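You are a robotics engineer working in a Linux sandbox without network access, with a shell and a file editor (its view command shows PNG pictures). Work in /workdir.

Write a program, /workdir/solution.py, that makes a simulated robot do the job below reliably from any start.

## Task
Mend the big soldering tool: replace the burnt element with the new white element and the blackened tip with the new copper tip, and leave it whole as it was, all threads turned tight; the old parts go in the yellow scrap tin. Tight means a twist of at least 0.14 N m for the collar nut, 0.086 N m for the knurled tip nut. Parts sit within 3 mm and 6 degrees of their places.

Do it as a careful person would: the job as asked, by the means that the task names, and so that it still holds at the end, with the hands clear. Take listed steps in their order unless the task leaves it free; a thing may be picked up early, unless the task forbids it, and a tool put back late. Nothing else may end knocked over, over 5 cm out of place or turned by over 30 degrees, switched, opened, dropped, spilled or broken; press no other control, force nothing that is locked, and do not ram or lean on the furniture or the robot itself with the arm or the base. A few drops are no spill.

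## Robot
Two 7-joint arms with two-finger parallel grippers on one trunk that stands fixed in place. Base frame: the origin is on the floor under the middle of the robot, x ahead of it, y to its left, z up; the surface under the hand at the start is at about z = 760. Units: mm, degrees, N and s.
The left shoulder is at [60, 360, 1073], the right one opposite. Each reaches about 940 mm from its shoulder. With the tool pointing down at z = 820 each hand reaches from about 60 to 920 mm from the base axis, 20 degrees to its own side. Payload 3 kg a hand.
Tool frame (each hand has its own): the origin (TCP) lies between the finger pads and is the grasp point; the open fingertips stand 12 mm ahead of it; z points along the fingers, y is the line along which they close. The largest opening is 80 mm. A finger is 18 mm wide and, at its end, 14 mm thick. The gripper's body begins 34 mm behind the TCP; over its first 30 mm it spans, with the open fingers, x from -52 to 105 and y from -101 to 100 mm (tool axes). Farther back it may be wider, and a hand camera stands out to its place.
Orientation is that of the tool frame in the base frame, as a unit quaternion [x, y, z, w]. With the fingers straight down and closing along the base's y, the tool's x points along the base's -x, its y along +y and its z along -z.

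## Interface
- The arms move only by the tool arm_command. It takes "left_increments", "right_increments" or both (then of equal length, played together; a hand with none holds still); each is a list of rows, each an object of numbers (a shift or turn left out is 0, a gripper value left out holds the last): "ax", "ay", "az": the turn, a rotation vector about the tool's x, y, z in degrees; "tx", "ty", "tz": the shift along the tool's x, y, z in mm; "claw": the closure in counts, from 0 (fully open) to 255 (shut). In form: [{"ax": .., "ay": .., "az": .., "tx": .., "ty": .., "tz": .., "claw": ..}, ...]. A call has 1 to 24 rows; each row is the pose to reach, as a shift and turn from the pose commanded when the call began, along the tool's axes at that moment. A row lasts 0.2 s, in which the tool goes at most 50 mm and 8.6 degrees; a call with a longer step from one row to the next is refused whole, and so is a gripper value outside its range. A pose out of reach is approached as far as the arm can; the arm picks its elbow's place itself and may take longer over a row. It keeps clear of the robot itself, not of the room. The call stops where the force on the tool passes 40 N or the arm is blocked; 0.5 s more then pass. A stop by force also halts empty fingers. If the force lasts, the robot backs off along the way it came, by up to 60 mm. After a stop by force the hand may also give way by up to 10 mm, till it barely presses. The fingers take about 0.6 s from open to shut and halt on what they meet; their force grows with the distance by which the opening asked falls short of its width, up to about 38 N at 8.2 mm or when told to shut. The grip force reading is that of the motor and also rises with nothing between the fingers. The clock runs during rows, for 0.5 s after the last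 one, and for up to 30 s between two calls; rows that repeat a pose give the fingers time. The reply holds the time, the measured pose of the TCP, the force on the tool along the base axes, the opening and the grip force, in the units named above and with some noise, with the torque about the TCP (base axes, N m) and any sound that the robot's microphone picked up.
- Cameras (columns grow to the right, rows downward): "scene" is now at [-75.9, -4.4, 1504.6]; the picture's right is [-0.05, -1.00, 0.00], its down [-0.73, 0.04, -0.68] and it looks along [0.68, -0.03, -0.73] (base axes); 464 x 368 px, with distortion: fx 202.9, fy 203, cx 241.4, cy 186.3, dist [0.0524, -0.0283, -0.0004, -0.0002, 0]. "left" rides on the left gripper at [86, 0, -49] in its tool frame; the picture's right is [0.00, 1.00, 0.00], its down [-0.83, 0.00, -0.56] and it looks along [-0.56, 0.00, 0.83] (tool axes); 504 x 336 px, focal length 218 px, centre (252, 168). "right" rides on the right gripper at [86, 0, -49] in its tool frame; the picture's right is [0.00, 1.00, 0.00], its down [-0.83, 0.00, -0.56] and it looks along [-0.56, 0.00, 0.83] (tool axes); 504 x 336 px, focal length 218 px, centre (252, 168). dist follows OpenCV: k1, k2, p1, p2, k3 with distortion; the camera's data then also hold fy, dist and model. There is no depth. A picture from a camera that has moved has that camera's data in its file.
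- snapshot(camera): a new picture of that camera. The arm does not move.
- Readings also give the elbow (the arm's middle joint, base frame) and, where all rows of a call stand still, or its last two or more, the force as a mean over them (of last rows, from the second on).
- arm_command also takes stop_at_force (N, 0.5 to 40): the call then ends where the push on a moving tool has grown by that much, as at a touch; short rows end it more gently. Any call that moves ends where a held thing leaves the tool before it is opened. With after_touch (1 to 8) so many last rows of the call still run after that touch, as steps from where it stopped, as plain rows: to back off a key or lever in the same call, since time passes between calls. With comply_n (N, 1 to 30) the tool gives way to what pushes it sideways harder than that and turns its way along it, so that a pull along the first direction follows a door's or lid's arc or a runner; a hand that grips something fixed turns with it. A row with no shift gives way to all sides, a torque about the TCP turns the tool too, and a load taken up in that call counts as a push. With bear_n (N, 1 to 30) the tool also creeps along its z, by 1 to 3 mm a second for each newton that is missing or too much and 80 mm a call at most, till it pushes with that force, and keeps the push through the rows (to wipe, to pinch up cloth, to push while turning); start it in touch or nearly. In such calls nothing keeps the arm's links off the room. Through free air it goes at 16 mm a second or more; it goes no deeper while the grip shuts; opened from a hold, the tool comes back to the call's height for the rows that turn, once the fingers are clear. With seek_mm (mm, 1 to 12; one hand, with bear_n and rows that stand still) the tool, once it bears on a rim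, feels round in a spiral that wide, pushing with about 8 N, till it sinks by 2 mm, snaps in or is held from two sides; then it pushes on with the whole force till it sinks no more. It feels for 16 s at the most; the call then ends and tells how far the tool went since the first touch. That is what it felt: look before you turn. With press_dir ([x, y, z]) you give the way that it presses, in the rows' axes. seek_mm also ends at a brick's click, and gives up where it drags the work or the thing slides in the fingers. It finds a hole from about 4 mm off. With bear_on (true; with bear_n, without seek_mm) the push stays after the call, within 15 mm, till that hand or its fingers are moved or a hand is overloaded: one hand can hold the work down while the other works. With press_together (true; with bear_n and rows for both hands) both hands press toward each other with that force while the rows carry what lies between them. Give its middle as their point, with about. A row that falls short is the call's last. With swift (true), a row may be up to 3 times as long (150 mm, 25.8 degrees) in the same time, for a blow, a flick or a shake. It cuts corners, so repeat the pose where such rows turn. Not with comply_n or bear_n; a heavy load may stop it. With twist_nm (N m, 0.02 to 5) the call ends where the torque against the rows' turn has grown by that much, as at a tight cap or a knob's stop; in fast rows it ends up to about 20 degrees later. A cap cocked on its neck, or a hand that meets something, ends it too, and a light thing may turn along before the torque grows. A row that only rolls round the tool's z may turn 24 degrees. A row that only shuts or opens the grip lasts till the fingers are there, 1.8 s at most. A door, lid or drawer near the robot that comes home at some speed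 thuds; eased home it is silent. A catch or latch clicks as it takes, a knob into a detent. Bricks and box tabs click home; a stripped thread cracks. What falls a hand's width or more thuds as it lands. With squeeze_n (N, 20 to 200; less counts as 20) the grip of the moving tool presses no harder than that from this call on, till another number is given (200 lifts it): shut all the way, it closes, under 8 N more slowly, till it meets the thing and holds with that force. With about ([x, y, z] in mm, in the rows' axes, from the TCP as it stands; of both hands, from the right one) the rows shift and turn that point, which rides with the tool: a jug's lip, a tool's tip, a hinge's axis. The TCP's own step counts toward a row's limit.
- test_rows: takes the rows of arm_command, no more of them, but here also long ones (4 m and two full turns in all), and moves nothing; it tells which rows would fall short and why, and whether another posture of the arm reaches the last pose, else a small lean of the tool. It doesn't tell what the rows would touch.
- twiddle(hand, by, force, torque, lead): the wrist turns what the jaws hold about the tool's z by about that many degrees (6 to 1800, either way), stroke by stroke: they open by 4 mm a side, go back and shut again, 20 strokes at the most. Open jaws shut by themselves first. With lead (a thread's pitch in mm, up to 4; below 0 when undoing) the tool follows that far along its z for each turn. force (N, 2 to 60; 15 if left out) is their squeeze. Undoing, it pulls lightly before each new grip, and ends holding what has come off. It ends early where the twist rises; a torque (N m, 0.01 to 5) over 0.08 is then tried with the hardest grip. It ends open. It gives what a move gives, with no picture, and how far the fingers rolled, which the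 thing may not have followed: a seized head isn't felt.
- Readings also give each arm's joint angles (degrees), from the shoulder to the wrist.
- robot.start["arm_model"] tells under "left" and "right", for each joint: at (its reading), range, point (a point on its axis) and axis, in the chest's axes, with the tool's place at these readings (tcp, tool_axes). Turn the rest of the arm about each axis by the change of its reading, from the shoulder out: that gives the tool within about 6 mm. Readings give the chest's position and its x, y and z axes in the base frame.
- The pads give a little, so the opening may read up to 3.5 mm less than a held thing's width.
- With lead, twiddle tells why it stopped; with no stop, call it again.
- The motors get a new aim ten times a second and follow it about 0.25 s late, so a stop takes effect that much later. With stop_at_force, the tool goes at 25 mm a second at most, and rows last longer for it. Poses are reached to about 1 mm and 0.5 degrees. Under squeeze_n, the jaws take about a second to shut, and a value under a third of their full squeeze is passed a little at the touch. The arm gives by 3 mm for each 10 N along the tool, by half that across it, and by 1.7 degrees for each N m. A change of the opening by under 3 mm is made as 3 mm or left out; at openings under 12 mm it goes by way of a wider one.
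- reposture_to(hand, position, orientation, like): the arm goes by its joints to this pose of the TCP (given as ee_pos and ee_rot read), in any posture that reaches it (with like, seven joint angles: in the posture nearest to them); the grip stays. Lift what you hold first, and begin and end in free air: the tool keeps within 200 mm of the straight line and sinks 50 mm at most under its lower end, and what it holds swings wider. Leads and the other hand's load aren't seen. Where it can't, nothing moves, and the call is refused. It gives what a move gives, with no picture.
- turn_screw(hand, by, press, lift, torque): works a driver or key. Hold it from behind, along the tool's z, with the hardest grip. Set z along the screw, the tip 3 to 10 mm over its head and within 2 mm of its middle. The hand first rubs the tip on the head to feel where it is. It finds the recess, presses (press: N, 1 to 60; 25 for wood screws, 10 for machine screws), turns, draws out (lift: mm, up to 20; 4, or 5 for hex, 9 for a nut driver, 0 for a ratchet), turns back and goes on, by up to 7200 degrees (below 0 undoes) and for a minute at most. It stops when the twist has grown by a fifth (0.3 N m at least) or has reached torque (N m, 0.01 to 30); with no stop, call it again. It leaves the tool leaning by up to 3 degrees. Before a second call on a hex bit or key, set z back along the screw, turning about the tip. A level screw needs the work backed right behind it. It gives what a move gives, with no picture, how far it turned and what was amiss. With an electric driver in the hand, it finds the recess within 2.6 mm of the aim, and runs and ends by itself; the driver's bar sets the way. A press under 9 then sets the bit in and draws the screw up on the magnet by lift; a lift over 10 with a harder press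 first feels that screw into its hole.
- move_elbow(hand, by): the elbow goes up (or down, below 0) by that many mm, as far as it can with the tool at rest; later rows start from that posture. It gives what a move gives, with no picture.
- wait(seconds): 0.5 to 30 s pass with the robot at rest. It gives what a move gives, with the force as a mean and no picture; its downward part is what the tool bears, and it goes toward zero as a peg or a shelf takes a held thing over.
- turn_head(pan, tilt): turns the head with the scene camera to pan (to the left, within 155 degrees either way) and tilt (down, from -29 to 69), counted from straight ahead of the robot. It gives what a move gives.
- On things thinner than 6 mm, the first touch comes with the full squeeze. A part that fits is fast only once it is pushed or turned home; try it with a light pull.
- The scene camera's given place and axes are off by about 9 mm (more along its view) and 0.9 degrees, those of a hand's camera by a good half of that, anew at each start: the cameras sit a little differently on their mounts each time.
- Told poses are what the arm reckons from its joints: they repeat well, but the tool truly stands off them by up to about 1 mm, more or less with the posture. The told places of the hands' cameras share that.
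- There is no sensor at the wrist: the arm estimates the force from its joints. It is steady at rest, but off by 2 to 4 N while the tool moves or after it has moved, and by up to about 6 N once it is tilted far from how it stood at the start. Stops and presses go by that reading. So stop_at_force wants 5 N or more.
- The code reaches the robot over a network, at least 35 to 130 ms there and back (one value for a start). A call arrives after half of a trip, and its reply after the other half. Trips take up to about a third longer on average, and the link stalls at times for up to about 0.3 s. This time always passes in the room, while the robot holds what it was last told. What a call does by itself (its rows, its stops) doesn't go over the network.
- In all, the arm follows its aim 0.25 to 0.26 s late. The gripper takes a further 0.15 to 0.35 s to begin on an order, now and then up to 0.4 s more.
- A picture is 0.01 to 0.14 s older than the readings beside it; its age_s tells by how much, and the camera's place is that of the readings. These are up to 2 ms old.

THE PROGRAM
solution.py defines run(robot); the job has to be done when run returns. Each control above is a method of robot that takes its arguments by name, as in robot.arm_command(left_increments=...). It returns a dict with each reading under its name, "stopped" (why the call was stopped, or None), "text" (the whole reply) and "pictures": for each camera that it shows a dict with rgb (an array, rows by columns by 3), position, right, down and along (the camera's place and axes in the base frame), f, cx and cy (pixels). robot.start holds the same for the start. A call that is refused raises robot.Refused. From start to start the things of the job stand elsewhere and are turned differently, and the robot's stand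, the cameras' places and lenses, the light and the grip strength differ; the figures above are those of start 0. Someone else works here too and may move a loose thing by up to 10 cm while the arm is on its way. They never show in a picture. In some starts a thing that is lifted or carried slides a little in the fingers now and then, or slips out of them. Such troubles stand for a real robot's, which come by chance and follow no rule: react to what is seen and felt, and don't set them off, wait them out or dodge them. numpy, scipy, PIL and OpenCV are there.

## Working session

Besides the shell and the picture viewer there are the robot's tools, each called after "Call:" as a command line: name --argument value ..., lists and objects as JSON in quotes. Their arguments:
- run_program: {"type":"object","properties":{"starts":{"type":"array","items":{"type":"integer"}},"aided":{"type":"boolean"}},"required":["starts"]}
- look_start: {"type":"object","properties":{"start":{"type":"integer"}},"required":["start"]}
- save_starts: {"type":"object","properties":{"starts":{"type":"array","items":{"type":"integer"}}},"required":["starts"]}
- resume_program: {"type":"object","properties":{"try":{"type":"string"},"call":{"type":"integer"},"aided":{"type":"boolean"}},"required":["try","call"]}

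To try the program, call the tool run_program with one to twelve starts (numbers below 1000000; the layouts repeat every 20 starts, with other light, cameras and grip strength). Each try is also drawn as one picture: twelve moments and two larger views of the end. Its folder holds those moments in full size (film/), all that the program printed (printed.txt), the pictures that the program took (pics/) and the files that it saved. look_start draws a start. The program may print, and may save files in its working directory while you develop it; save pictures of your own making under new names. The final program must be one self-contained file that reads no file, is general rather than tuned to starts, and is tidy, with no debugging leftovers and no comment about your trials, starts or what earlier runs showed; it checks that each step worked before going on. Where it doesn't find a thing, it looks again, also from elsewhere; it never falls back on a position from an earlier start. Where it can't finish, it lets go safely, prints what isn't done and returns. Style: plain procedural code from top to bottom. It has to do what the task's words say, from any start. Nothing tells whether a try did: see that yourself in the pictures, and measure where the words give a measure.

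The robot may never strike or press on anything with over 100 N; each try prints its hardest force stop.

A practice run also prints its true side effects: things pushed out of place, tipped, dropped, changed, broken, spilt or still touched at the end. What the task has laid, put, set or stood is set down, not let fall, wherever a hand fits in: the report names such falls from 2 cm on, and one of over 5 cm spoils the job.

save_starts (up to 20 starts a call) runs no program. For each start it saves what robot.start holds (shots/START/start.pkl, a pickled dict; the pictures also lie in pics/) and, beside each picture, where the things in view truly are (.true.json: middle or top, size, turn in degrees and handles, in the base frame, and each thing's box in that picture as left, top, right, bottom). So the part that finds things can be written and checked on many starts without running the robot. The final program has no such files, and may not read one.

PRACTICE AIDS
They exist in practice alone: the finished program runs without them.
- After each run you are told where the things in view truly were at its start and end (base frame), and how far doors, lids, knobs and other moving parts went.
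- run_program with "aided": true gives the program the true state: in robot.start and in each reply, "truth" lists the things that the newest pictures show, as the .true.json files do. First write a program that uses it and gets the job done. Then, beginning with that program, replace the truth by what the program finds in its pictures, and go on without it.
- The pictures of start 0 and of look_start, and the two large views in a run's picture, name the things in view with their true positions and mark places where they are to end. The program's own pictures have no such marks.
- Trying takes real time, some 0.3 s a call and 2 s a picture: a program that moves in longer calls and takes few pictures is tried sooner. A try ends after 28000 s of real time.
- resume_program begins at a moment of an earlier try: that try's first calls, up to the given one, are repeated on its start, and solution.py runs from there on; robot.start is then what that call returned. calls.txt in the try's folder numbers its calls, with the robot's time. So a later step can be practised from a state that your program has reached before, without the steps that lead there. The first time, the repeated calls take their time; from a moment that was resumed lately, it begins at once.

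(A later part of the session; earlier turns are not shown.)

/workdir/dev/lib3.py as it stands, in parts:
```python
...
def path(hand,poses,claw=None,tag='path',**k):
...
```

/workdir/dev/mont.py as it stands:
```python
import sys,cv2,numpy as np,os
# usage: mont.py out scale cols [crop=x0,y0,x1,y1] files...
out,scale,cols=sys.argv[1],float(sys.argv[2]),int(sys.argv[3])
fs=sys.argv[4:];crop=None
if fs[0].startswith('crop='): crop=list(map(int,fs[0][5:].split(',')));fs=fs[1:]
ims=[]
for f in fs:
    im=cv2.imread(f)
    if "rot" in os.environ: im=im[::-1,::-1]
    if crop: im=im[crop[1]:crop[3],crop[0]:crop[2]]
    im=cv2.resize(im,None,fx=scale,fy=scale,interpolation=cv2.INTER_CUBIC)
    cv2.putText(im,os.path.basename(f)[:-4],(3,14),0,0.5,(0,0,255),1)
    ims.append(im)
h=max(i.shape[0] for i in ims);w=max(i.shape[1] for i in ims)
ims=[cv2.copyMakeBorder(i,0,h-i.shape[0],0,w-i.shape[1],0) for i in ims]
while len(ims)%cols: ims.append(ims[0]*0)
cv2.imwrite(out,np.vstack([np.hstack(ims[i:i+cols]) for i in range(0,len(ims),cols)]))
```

View /workdir/runs/046_start201/film.png

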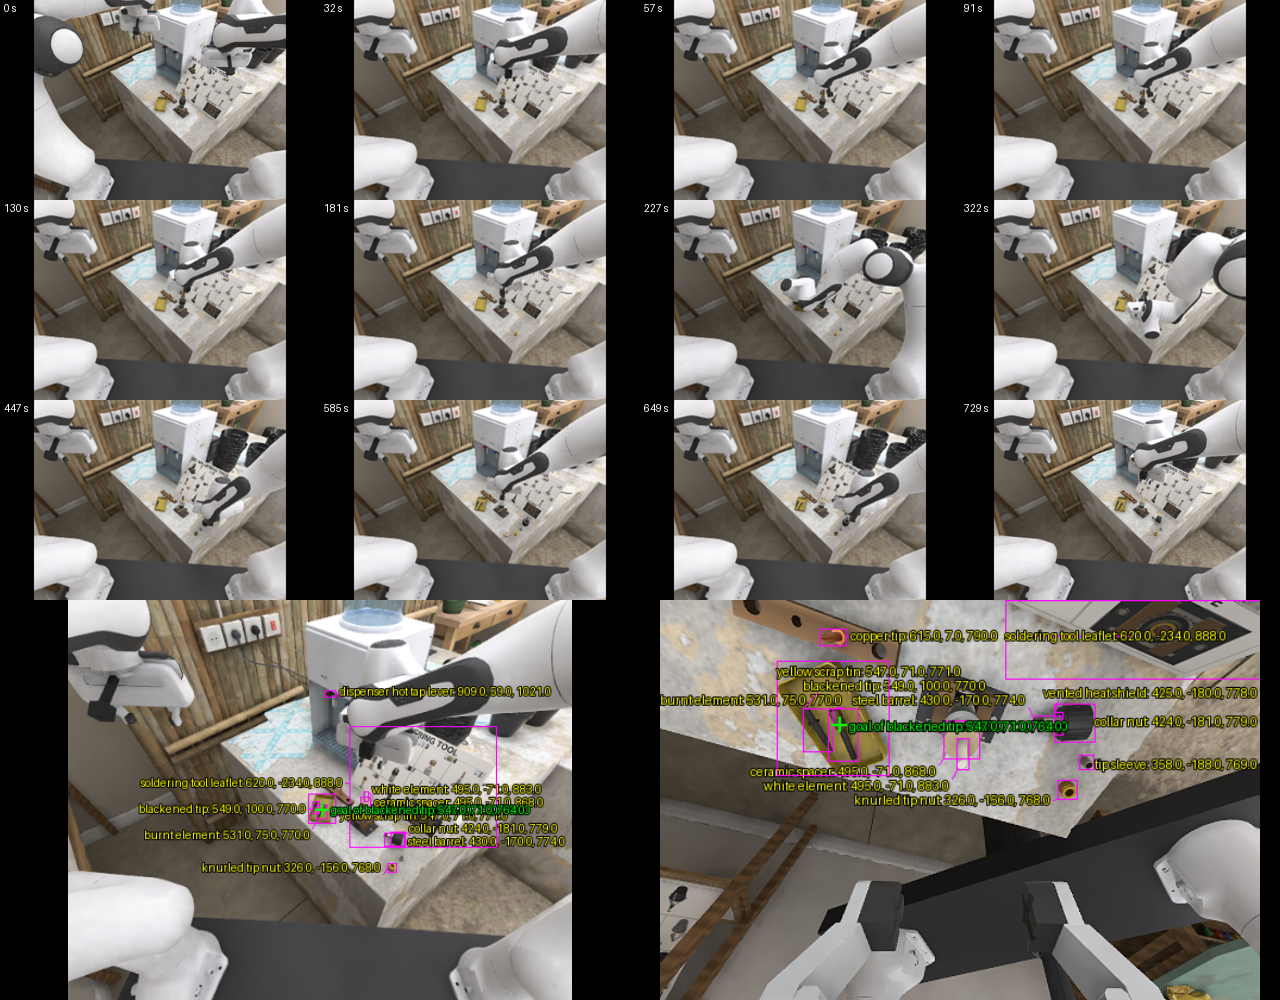

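```bash
cd /workdir; cd runs/046_start201/pics; ls *.png | tr '\n' ' '; echo; for f in $(ls *right.json | tail -26); do python3 -c "
import json,sys; d=json.load(open('$f')); print('$f', [round(x) for x in d['position']], [round(x,2) for x in d['along']])"; done; rot=1 python3 /workdir/dev/mont.py /tmp/m.png 0.75 4 $(ls *right.png | tail -20 | head -16); cat ../calls.txt | tail -45 | tr '\n' ';'
```

```text
000_left.png 000_right.png 000_scene.png 002_scene.png 005_right.png 007_right.png 010_right.png 012_right.png 014_right.png 017_right.png 019_right.png 022_right.png 024_right.png 027_right.png 032_right.png 035_right.png 037_right.png 143_right.png 170_right.png 194_right.png 199_right.png 209_right.png 217_right.png 308_right.png 312_right.png 339_right.png 366_right.png 372_right.png 381_right.png 385_right.png 388_right.png 401_right.png 413_right.png 425_right.png 428_right.png 439_right.png 454_right.png 461_right.png 465_right.png 479_right.png 482_right.png 484_right.png 486_right.png 490_right.png 492_right.png 494_right.png 497_right.png 499_right.png 501_right.png 
308_right.json [413, -57, 1022] [0.55, -0.1, -0.83]
312_right.json [325, -209, 1085] [0.55, -0.1, -0.83]
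339_right.json [290, -76, 1126] [-0.02, 0.02, -1.0]
366_right.json [468, 85, 1085] [0.55, -0.1, -0.83]
372_right.json [598, 56, 977] [-0.07, 0.03, -1.0]
381_right.json [467, 85, 1084] [0.56, -0.09, -0.83]
385_right.json [668, -58, 921] [-0.51, 0.24, -0.83]
388_right.json [553, -100, 912] [0.24, 0.52, -0.82]
401_right.json [414, -56, 1085] [0.55, -0.1, -0.83]
413_right.json [412, -57, 1011] [0.56, -0.09, -0.82]
425_right.json [265, -165, 921] [0.36, 0.43, -0.83]
428_right.json [255, -45, 861] [0.44, -0.36, -0.82]
439_right.json [457, -65, 1127] [-0.03, 0.01, -1.0]
454_right.json [413, -56, 971] [0.55, -0.1, -0.83]
461_right.json [393, -308, 922] [0.1, 0.56, -0.83]
465_right.json [323, -209, 908] [0.56, -0.09, -0.83]
479_right.json [393, -308, 922] [0.1, 0.55, -0.83]
482_right.json [332, -185, 1085] [0.5, -0.25, -0.83]
484_right.json [370, -300, 1085] [0.25, 0.5, -0.83]
486_right.json [485, -262, 1085] [-0.5, 0.25, -0.83]
490_right.json [331, -185, 1084] [0.51, -0.25, -0.83]
492_right.json [370, -300, 1085] [0.25, 0.5, -0.83]
494_right.json [485, -262, 1085] [-0.5, 0.25, -0.83]
497_right.json [421, -34, 1085] [0.5, -0.25, -0.83]
499_right.json [459, -148, 1084] [0.25, 0.51, -0.83]
501_right.json [574, -110, 1084] [-0.5, 0.25, -0.83]
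407 637.4 s arm_command;408 639.8 s arm_command;409 641.3 s reposture_to;410 644.1 s arm_command;411 646.0 s arm_command;412 646.1 s snapshot;413 649.1 s arm_command;414 650.2 s arm_command;415 650.3 s snapshot;416 651.1 s arm_command;417 651.9 s arm_command;418 652.6 s arm_command;419 653.4 s arm_command;420 654.9 s arm_command;421 656.1 s arm_command;422 657.8 s arm_command;423 660.0 s arm_command;424 662.1 s arm_command;425 663.2 s arm_command;426 664.0 s arm_command;427 667.0 s arm_command;428 668.9 s arm_command;429 669.0 s snapshot;430 670.6 s arm_command;431 674.5 s arm_command;432 674.6 s snapshot;433 677.9 s arm_command;434 678.0 s snapshot;435 681.3 s arm_command;436 681.4 s snapshot;437 687.3 s arm_command;438 689.1 s arm_command;439 689.1 s snapshot;440 692.5 s arm_command;441 692.6 s snapshot;442 695.9 s arm_command;443 696.0 s snapshot;444 704.8 s arm_command;445 706.6 s arm_command;446 706.6 s snapshot;447 710.0 s arm_command;448 710.1 s snapshot;449 713.4 s arm_command;450 713.5 s snapshot;451 728.9 s arm_command;
```

View /tmp/m.png

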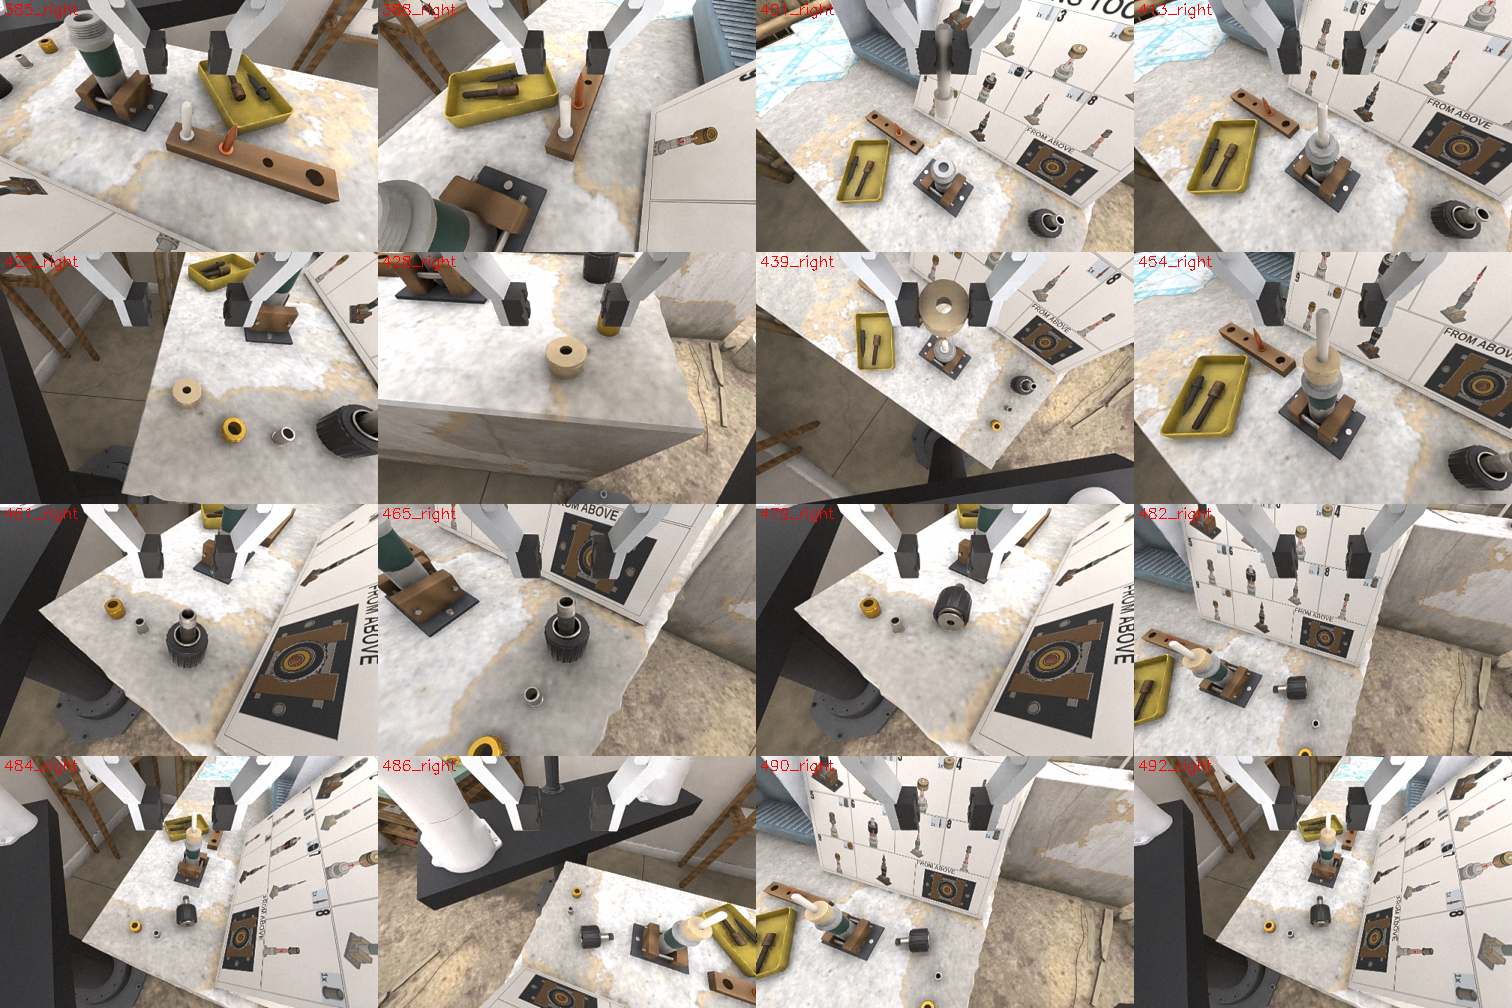

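```bash
cd /workdir; cat > dev/calls.py <<'EOF'
import sys,glob,json,os
# usage: calls.py RUN first last : call durations, with the pictures' camera places
run=sys.argv[1]; a,b=int(sys.argv[2]),int(sys.argv[3])
L=[l.split() for l in open(run+'/calls.txt') if l[0].isdigit()]
pics=sorted(glob.glob(run+'/pics/*.json'),key=lambda f:int(os.path.basename(f).split('_')[0]))[3:]
k=0;t=0;out=[]
for n,tt,_,kind in [l[:4] for l in L]:
    s='%s:%s%.1f'%(n,'' if kind=='arm_command' else kind[:4]+' ',float(tt)-t); t=float(tt)
    if kind=='snapshot':
        d=json.load(open(pics[k])); s='\n%s:PIC %s %s'%(n,os.path.basename(pics[k])[:-11],[round(x) for x in d['position']]); k+=1
    if a<=int(n)<=b: out.append(s)
print(' '.join(out))
EOF
python3 dev/calls.py runs/046_start210 290 440; echo; python3 dev/calls.py runs/046_start211 740 910; cd runs/046_start210/pics; rot=1 python3 /workdir/dev/mont.py /tmp/m.png 0.75 4 $(ls *right.png | tail -16 | head -8) $(ls ../../046_start211/pics/*right.png | tail -16 | head -8)
```

```text
290:1.6 291:1.1 
292:PIC 335 [325, -37, 1126] 293:0.9 294:1.7 295:0.8 296:0.7 297:0.8 298:0.8 299:2.3 300:1.8 301:1.2 302:1.1 303:1.7 304:2.3 305:2.1 306:1.3 307:0.7 308:0.8 309:1.6 310:1.3 311:1.8 312:2.1 313:1.4 314:1.7 
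315:PIC 360 [484, 109, 1084] 316:test 0.2 317:4.5 318:0.8 319:1.7 
320:PIC 365 [607, 66, 976] 321:3.4 322:3.0 323:1.0 324:0.9 325:1.4 326:4.5 327:1.2 
328:PIC 373 [484, 109, 1085] 329:4.7 330:1.1 331:1.9 
332:PIC 378 [701, -24, 921] 333:2.9 334:1.2 
335:PIC 381 [586, -63, 912] 336:0.7 337:1.6 338:1.1 339:1.8 340:2.2 341:2.1 342:2.6 343:1.1 
344:PIC 390 [448, -19, 1085] 345:0.8 346:1.1 347:0.8 348:3.9 349:1.5 350:1.1 351:1.0 352:1.1 
353:PIC 400 [447, -19, 1011] 354:0.8 355:0.7 356:1.2 357:0.7 358:0.8 359:0.7 360:0.9 361:3.0 362:4.6 363:1.2 364:2.3 365:1.2 366:2.2 367:1.9 
368:PIC 415 [298, -127, 921] 369:3.0 370:1.3 
371:PIC 419 [289, -6, 861] 372:1.6 373:0.7 374:0.8 375:0.7 376:1.6 377:1.6 378:1.8 379:2.3 380:2.4 381:1.6 382:1.1 
383:PIC 431 [491, -27, 1126] 384:0.8 385:1.2 386:0.9 387:0.7 388:4.6 389:4.5 390:3.4 391:2.0 392:1.0 393:1.0 394:1.9 
395:PIC 444 [447, -21, 971] 396:1.2 397:2.9 398:2.0 
399:PIC 448 [428, -272, 921] 400:3.0 401:1.2 
402:PIC 451 [358, -172, 907] 403:0.9 404:0.7 405:0.8 406:0.7 407:1.6 408:1.2 409:1.7 410:2.2 411:1.1 412:1.2 413:1.1 414:3.0 415:1.9 
416:PIC 466 [429, -271, 922] 417:1.6 418:3.9 
419:PIC 469 [367, -149, 1085] 420:3.3 
421:PIC 471 [407, -264, 1085] 422:3.4 
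423:PIC 473 [522, -223, 1084] 424:6.0 425:1.7 
426:PIC 476 [367, -150, 1085] 427:3.5 
428:PIC 478 [407, -264, 1085] 429:3.3 
430:PIC 480 [522, -224, 1084] 431:8.7 432:1.8 
433:PIC 484 [454, 2, 1084] 434:3.6 
435:PIC 486 [495, -112, 1085] 436:3.3 
437:PIC 488 [610, -72, 1085] 438:16.0

740:2.6 741:1.6 742:1.0 743:1.8 744:2.4 745:1.6 746:1.2 747:1.2 748:0.9 749:0.9 750:0.8 751:3.2 752:4.6 753:1.9 754:1.2 755:3.0 756:1.8 
757:PIC 818 [343, -346, 953] 758:3.0 759:1.3 
760:PIC 821 [272, -246, 948] 761:1.1 762:0.8 763:0.8 764:0.8 765:1.7 766:1.0 767:1.8 768:2.2 769:2.0 770:1.7 771:1.2 
772:PIC 833 [444, -163, 1084] 773:0.9 774:0.8 775:0.8 776:4.6 777:4.6 778:4.5 779:1.1 780:0.9 781:0.8 782:2.1 783:1.1 784:0.8 785:0.8 786:0.8 787:0.8 788:2.5 789:1.0 790:0.9 791:0.8 792:0.8 793:0.8 794:2.8 795:1.0 796:0.9 797:0.8 798:2.3 799:1.0 800:0.9 801:0.8 802:0.8 803:0.9 804:2.9 805:1.2 806:1.0 807:1.3 
808:PIC 870 [444, -162, 1074] 809:0.8 810:4.4 811:2.9 812:1.8 
813:PIC 875 [469, -97, 985] 814:1.0 815:1.4 816:2.2 817:1.7 818:3.3 819:1.0 820:3.2 821:1.7 822:3.2 823:1.1 824:3.2 825:1.7 826:3.2 827:2.1 828:3.2 829:1.7 830:3.2 831:1.3 832:3.2 833:1.7 834:3.2 835:1.2 836:3.3 837:1.8 838:3.3 839:1.4 840:1.4 841:1.2 842:1.0 843:1.5 844:2.8 845:1.4 846:4.6 847:1.4 848:repo 1.3 849:2.0 850:1.1 851:2.0 852:0.8 853:0.8 854:0.8 855:1.7 856:1.2 857:1.8 858:2.2 859:2.3 
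860:PIC 924 [444, -162, 1034] 861:1.0 862:1.6 863:1.3 
864:PIC 928 [274, -246, 1083] 865:1.0 866:1.4 867:0.8 868:4.6 869:1.9 870:1.3 871:1.6 872:2.4 873:1.5 874:1.5 875:1.2 876:0.8 877:0.8 878:3.0 879:4.8 880:1.8 881:1.2 882:3.2 883:1.8 
884:PIC 948 [342, -345, 952] 885:3.1 886:1.2 
887:PIC 951 [270, -252, 946] 888:1.5 889:1.8 
890:PIC 954 [290, -208, 1082] 891:3.4 
892:PIC 956 [303, -329, 1081] 893:3.4 
894:PIC 958 [424, -317, 1081] 895:6.7 896:1.9 
897:PIC 962 [290, -208, 1082] 898:3.6 
899:PIC 964 [303, -329, 1081] 900:3.5 
901:PIC 966 [424, -316, 1082] 902:11.0 903:1.8 
904:PIC 969 [461, -124, 1083] 905:3.6 
906:PIC 971 [474, -245, 1083] 907:3.4 
908:PIC 973 [595, -232, 1084] 909:24.2
```

View /tmp/m.png

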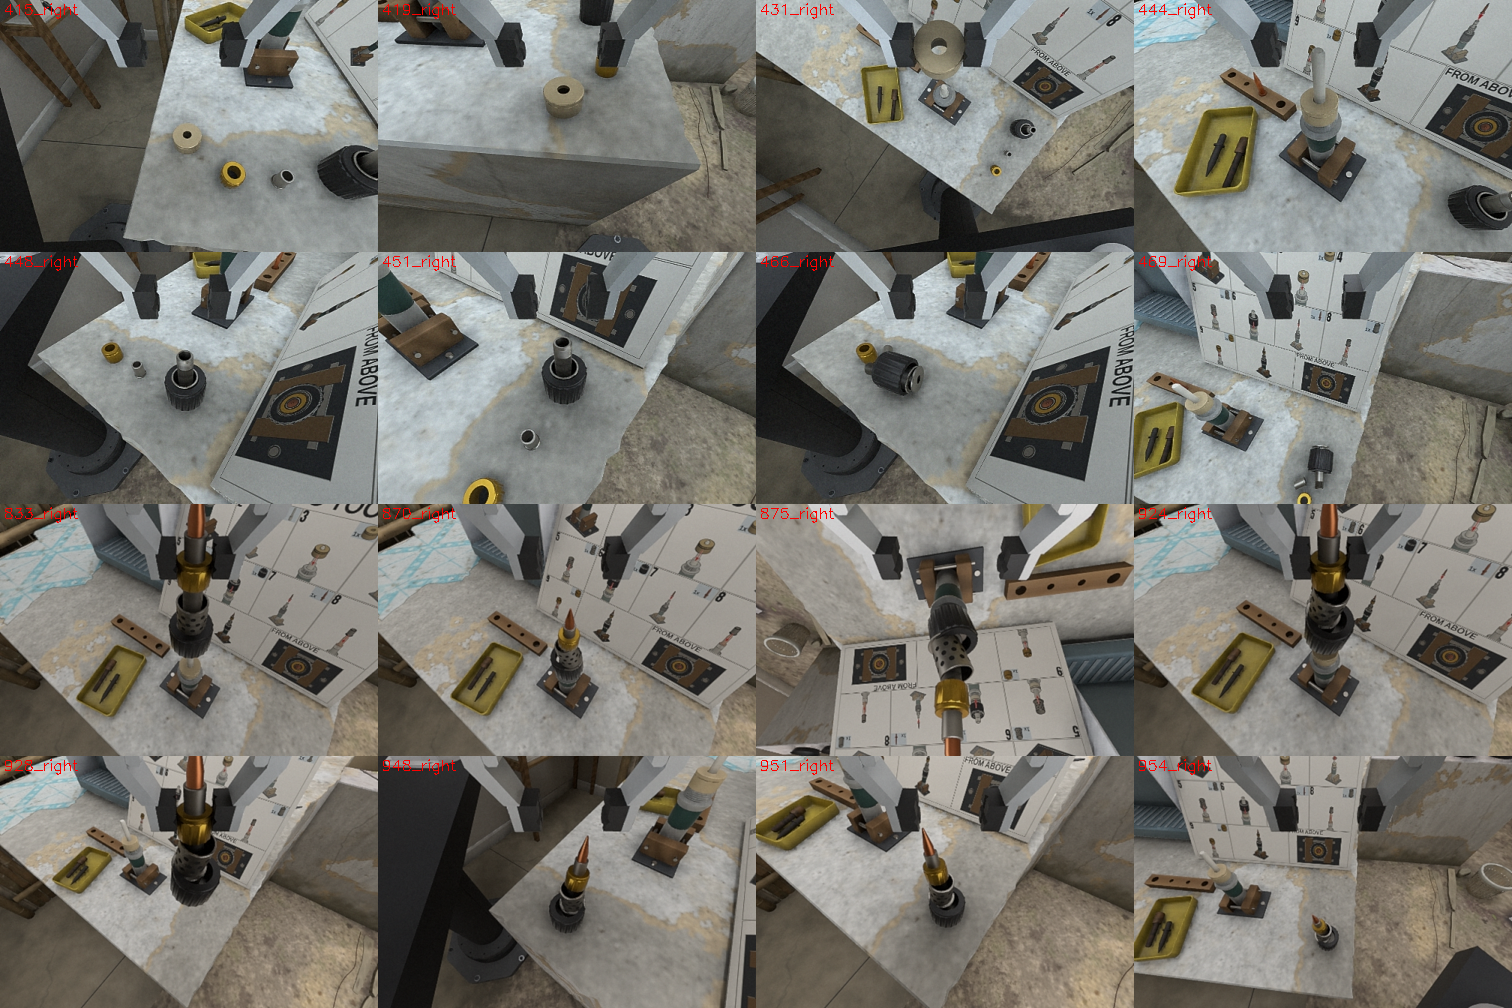

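```bash
cd /workdir; for f in runs/0{25,34,36,40,41,43,44,45}_*/log.txt; do grep -H -B3 "DROPPED" $f | grep -v "^--" | grep "DROPPED\| p " | cut -c1-200 | sed 's/runs.//; s/.log.txt//'; done; cd runs/046_start211/pics; ls *.png | tail -32 | tr '\n' ' '; rot=1 python3 /workdir/dev/mont.py /tmp/m.png 2 5 crop=180,0,330,260 $(ls *right.png | tail -22 | head -10)
```

```text
025_start45-378 take<transfer<run p 622.1,15.3,856.4 y65 t0 e -0.7,0.4,-0.1 er -0.2,-0.3,-0.1 F -1.7,-0.7,-1.4 M 0.02,-0.15,-0.09 w 1.4 g 0.1 stop_at_force=38
025_start45:  # DROPPED new element [622.1  15.3 856.4] true [ -0.1  -1.3 -86.4] yaw 22 tilt 0
040_start87:  # DROPPED spacer [ 454.2 -131.8 1035.2] true [ -40.2 -100.2 -278.2] yaw 88 tilt 140
045_start193-363 take<take<transfer p 656.2,-21.6,852.4 y65 t0 e 0,0,0 er 0,0,0 F -0.5,1.3,0.1 M 0.07,-0.23,-0.18 w 0.0 g 18.8 J 12,41,20,94,-18,48,-25 stop_at_force=38
045_start193:  # DROPPED new element [656.2 -21.6 852.4] true [  0.8   0.6 -92.4] yaw 25 tilt 1
546_right.png 549_right.png 561_right.png 576_right.png 580_right.png 583_right.png 596_right.png 611_right.png 725_right.png 727_right.png 729_right.png 735_right.png 788_right.png 792_right.png 818_right.png 821_right.png 833_right.png 870_right.png 875_right.png 924_right.png 928_right.png 948_right.png 951_right.png 954_right.png 956_right.png 958_right.png 962_right.png 964_right.png 966_right.png 969_right.png 971_right.png 973_right.png 
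```

View /tmp/m.png

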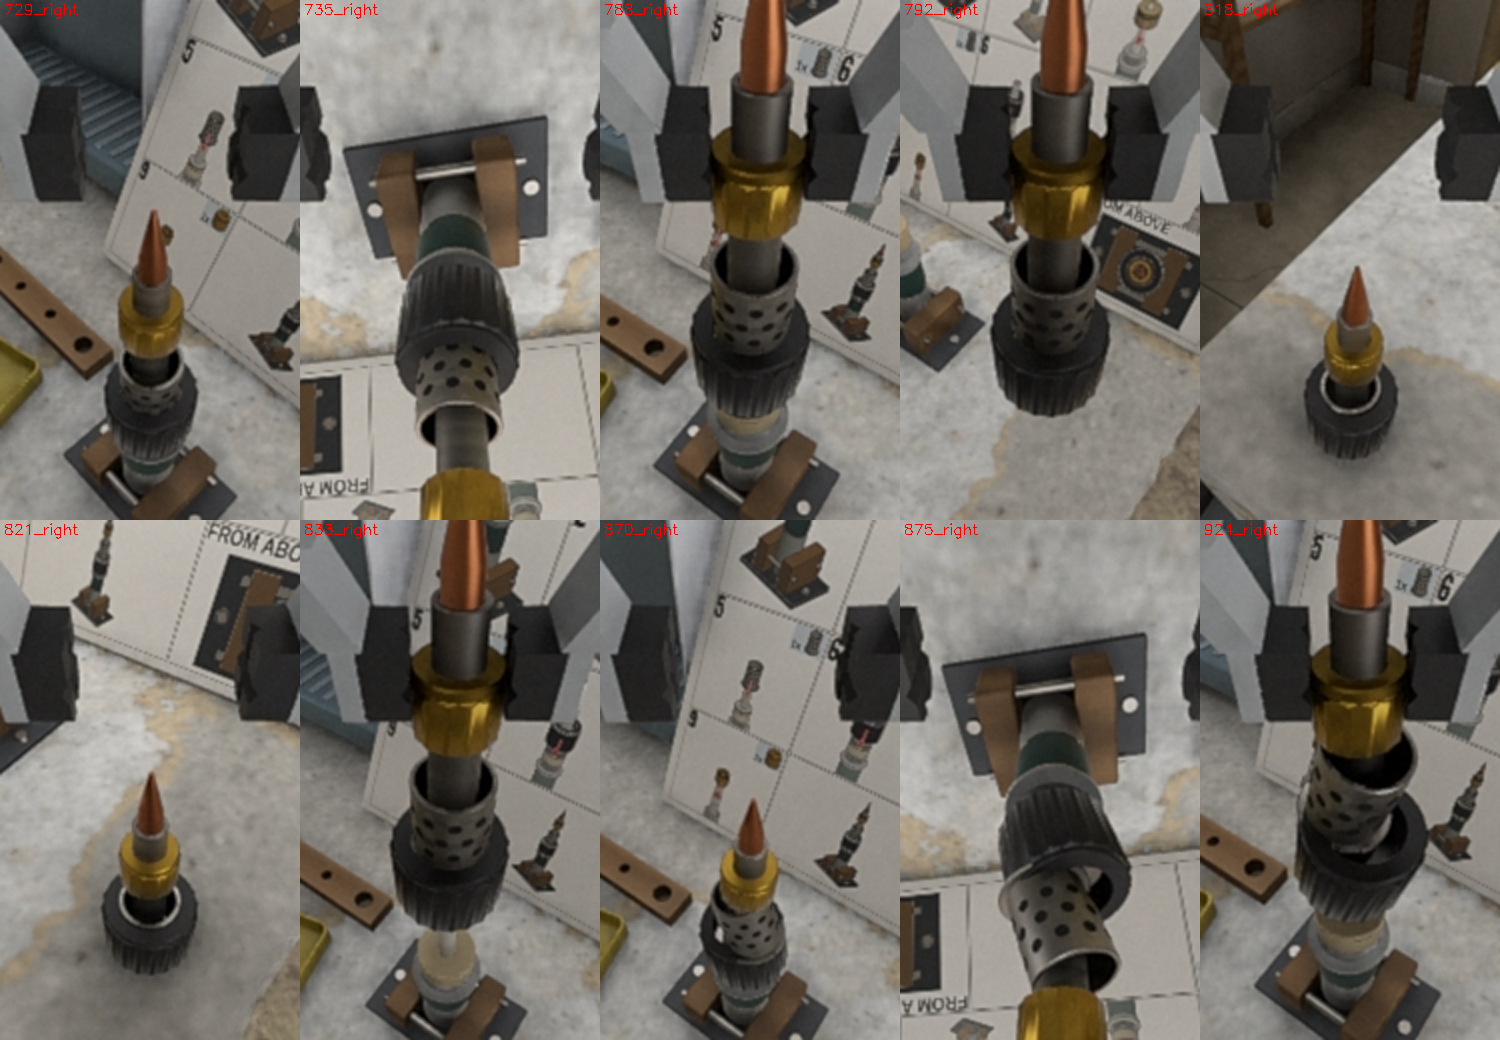

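```bash
cd /workdir; grep -h -A12 "CAUGHT head 8.5" runs/04*/log.txt | cut -c1-220 | head -30; grep -l "CAUGHT head 8.5" runs/04*/log.txt; python3 dev/calls.py runs/046_start204 480 600; cd runs/046_start204/pics;  ls *.png | head -60 | tr '\n' ' '
```

```text
  # CAUGHT head 8.5
725 feel_in<build_in<transfer p 565,-71.4,963.3 y-10 t0 e -0.8,0.1,-0.1 er -0.4,0.3,-0 F 0.2,-1.1,-1.2 M 0.22,0.12,-0.22 w 20.0 g 26.9 J 51,14,-22,118,6,50,36
      T barrel:566,-71,890-952/-101/0 shield:565,-72,892-924/-73/0 copper:565,-71,936-994/63/0 sleeve:566,-71,954-972/-99/0 collar:566,-71,865-896/168/0 knurled:566,-71,942-959/49/0
726 settle<feel_in<build_in p 565.8,-71.2,963.9 y-10 t0 e -1,0.4,0.5 er -0.4,0.4,-0 F -1,-0.6,-0.2 M 0.26,0.12,-0.19 w 20.0 g 27.1 J 50,14,-22,118,6,50,35
      T shield:566,-71,892-924/-73/0 copper:566,-71,936-994/63/0 collar:566,-70,865-897/168/0
727 settle<feel_in<build_in p 566.7,-72.1,963.6 y-10 t0 e -0.1,-0.5,0.2 er 0.2,-0,-0 F -0.4,-1.2,0.1 M 0.35,0.15,-0.12 w 20.0 g 27.2 J 50,14,-22,118,7,49,35
      T spacer:565,-71,860-876/148/0 barrel:566,-71,889-952/-100/2 shield:565,-71,891-924/-73/2 copper:567,-72,935-994/64/2 sleeve:568,-72,953-972/-99/2 collar:565,-70,864-897/168/2 knurled:567,-72,941-959/49/2
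728 settle<feel_in<build_in p 566.7,-72.1,963.6 y-10 t0 e -0.1,-0.5,0.2 er 0.2,-0,-0 F -0.6,-1.6,0.5 M 0.35,0.13,-0.13 w 20.0 g 26.9 J 50,14,-22,118,7,49,35
729 settle<feel_in<build_in p 567.5,-70.8,962.9 y-10 t0 e 0.7,0.8,-0.5 er -0.4,-0.1,-0 F 0.2,-2.3,0.6 M 0.33,0.28,-0.14 w 20.0 g 27.2 J 50,14,-22,118,6,49,35
      T barrel:567,-71,889-952/-100/2 shield:565,-71,890-924/-73/2 copper:568,-70,935-993/64/2 sleeve:568,-71,953-971/-99/2 collar:565,-70,863-896/168/2 knurled:568,-71,940-959/49/2
730 feel_in<build_in<transfer p 566.7,-71,951.1 y-10 t0 e -0.1,0.6,0 er -0.4,-0.1,-0 F -1.7,-1.6,2.5 M 0.3,0.02,-0.11 w 20.0 g 26.8 J 50,15,-21,118,7,47,35 stop_at_force=5
     | stopped in row 16 (right hand): the force on the tool changed by as much as was asked; the commanded pose now 
      T spacer:566,-71,860-876/142/0 barrel:566,-71,876-939/-99/2 shield:566,-71,878-911/-77/2 copper:567,-70,922-981/65/2 sleeve:567,-71,940-958/-97/2 collar:566,-71,858-890/178/0 knurled:567,-71,928-946/50/2
runs/041_start113/log.txt
480:4.8 481:0.8 482:2.1 483:1.3 484:1.0 485:1.2 
486:PIC 539 [514, -92, 1053] 487:0.9 488:3.0 489:2.0 
490:PIC 543 [415, -278, 921] 491:3.0 492:1.4 
493:PIC 546 [344, -180, 862] 494:0.9 495:0.8 496:0.8 497:0.8 498:1.7 499:1.2 500:1.8 501:2.3 502:1.2 503:1.5 504:1.4 505:3.3 506:2.0 
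507:PIC 561 [415, -277, 922] 508:1.7 509:4.3 
510:PIC 564 [359, -144, 1085] 511:3.4 
512:PIC 566 [380, -264, 1085] 513:3.4 
514:PIC 568 [500, -241, 1085] 515:5.4 516:1.8 
517:PIC 571 [358, -144, 1084] 518:3.5 
519:PIC 573 [380, -264, 1085] 520:3.5 
521:PIC 575 [499, -241, 1085] 522:7.0 523:1.8 
524:PIC 579 [528, -57, 1085] 525:3.4 
526:PIC 581 [550, -177, 1084] 527:3.5 
528:PIC 583 [669, -156, 1085] 529:9.0 530:4.7 531:repo 1.5 532:2.9 533:2.0 
534:PIC 589 [395, -188, 922] 535:3.1 536:1.4 
537:PIC 592 [321, -89, 861] 538:1.9 539:1.8 
540:PIC 595 [338, -55, 1084] 541:3.4 
542:PIC 597 [360, -173, 1085] 543:3.5 
544:PIC 599 [480, -152, 1085] 545:3.0 546:2.1 
547:PIC 603 [395, -187, 922] 548:3.0 549:1.5 
550:PIC 606 [322, -90, 863] 551:1.9 552:2.0 
553:PIC 609 [337, -54, 1085] 554:3.5 
555:PIC 611 [359, -172, 1085] 556:3.4 
557:PIC 613 [478, -151, 1085] 558:2.2 559:4.6 560:repo 1.5 561:2.8 562:2.1 
563:PIC 619 [395, -187, 922] 564:3.0 565:1.5 
566:PIC 622 [324, -88, 863] 567:0.9 568:0.8 569:0.8 570:0.8 571:1.7 572:1.0 573:1.9 574:2.2 575:2.6 576:1.8 577:1.2 
578:PIC 635 [514, -91, 1086] 579:0.8 580:0.9 581:0.8 582:3.5 583:6.6 584:1.1 585:0.8 586:0.9 587:0.8 588:0.9 589:2.5 590:17.3 591:1.0 592:0.8 593:0.9 594:2.6 595:17.3 596:1.0 597:0.8 598:0.8 599:0.8 600:0.9
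000_left.png 000_right.png 000_scene.png 002_scene.png 005_right.png 008_right.png 010_right.png 012_right.png 015_right.png 017_right.png 019_right.png 022_right.png 025_right.png 027_right.png 032_right.png 035_right.png 037_right.png 1067_right.png 1077_right.png 1089_right.png 1099_right.png 1109_right.png 1121_right.png 1124_right.png 1136_right.png 1224_right.png 1237_right.png 1240_right.png 1249_right.png 1343_right.png 1353_right.png 1356_right.png 1365_right.png 142_right.png 1457_right.png 1468_right.png 1471_right.png 1483_right.png 1568_right.png 168_right.png 193_right.png 199_right.png 208_right.png 213_right.png 302_right.png 306_right.png 331_right.png 355_right.png 360_right.png 369_right.png 373_right.png 376_right.png 389_right.png 398_right.png 414_right.png 417_right.png 430_right.png 443_right.png 451_right.png 454_right.png 
```

```bash
cd /workdir/runs/046_start204/pics; rot=1 python3 /workdir/dev/mont.py /tmp/m.png 1.1 5 crop=120,0,390,240 543_right.png 546_right.png 561_right.png 564_right.png 579_right.png 589_right.png 592_right.png 606_right.png 622_right.png 635_right.png 1124_right.png 1136_right.png 1224_right.png 1471_right.png 1483_right.png
```

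```text
(no output)
```

View /tmp/m.png

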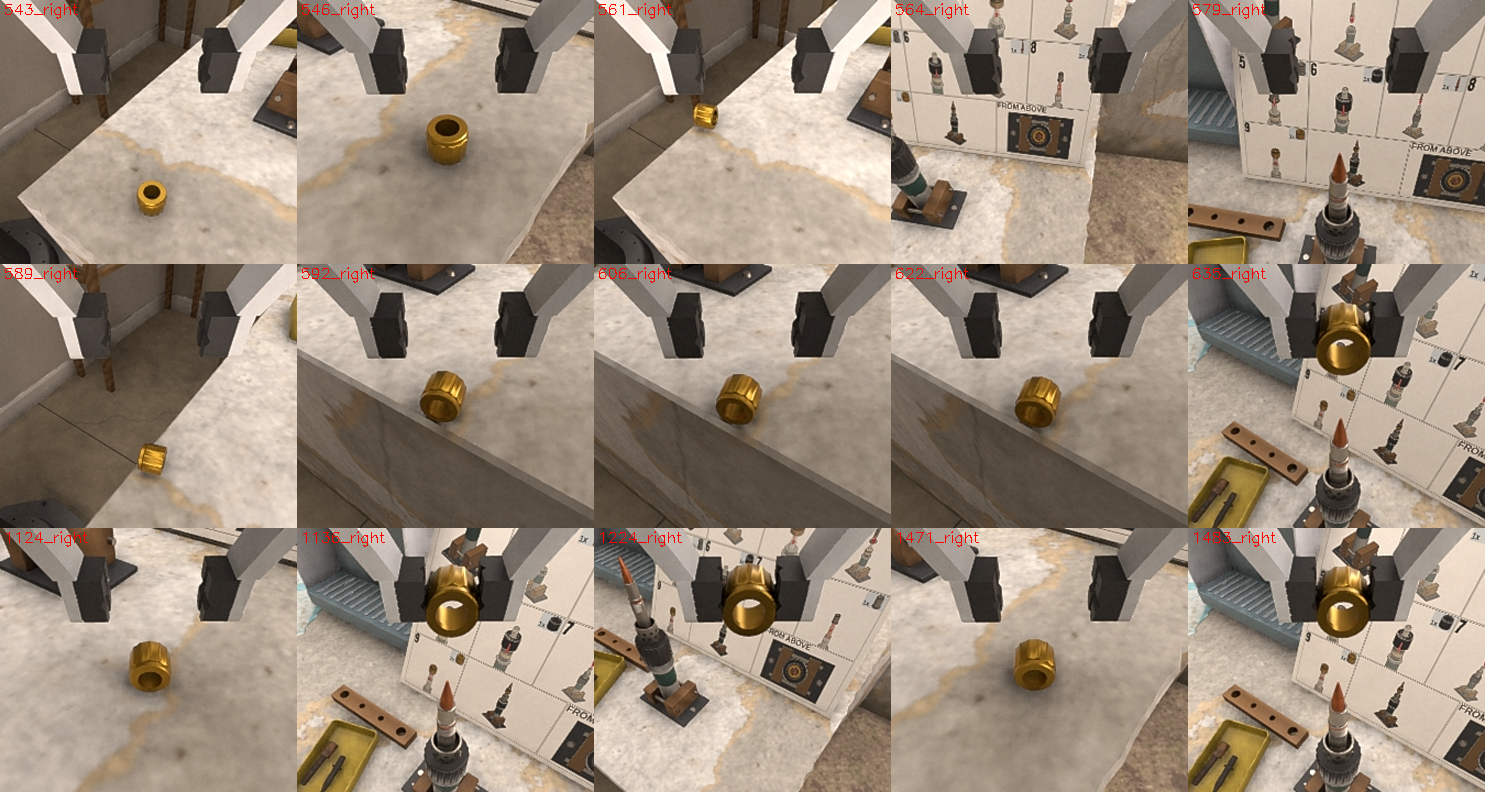

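```bash
cd /workdir
python3 dev/calls.py runs/046_start205 1 1000 | grep -o "^[0-9]*:PIC [0-9]* \[[^]]*\]" | sed 's/:PIC//' | tail -52 | tr '\n' ';'; echo; cd runs/046_start208/pics; ls *.png | sed -n 20,32p | tr '\n' ' '; rot=1 python3 /workdir/dev/mont.py /tmp/m.png 1 3 $(ls *right.png | sed -n 24,29p)
```

```text
173 204 [576, 46, 976];181 213 [441, 87, 1084];185 218 [456, 28, 985];265 307 [448, -22, 1022];269 311 [358, -174, 1085];297 341 [324, -38, 1126];324 369 [441, 86, 1084];329 375 [569, 50, 976];337 383 [441, 86, 1085];341 387 [701, -26, 922];344 391 [586, -65, 912];356 403 [445, -21, 1083];377 425 [446, -21, 1010];391 440 [300, -130, 921];394 443 [290, -10, 861];405 454 [492, -32, 1126];417 467 [446, -23, 970];424 474 [427, -273, 922];427 477 [358, -175, 908];437 488 [447, -21, 1083];452 503 [446, -22, 1032];456 507 [637, -45, 921];459 511 [568, 56, 904];471 523 [448, -25, 1084];484 536 [446, -22, 1073];488 541 [378, -239, 921];491 544 [310, -139, 863];503 556 [445, -22, 1084];517 570 [447, -22, 1052];521 575 [344, -205, 920];524 578 [277, -105, 862];536 590 [447, -22, 1085];547 602 [447, -22, 1043];666 724 [615, -16, 1048];668 726 [554, -121, 1048];670 728 [449, -60, 1049];675 733 [456, 27, 982];743 804 [447, -22, 1034];747 808 [277, -106, 1084];771 832 [347, -205, 955];774 835 [276, -105, 950];784 846 [447, -22, 1084];799 861 [446, -22, 1074];804 866 [456, 27, 985];842 905 [447, -21, 1034];846 909 [277, -106, 1084];867 931 [347, -206, 954];870 934 [277, -108, 949];882 946 [446, -22, 1085];897 961 [447, -22, 1074];902 967 [456, 28, 985];975 1042 [456, 28, 985];
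187_right.png 191_right.png 199_right.png 207_right.png 300_right.png 304_right.png 330_right.png 350_right.png 354_right.png 361_right.png 369_right.png 372_right.png 384_right.png 
```

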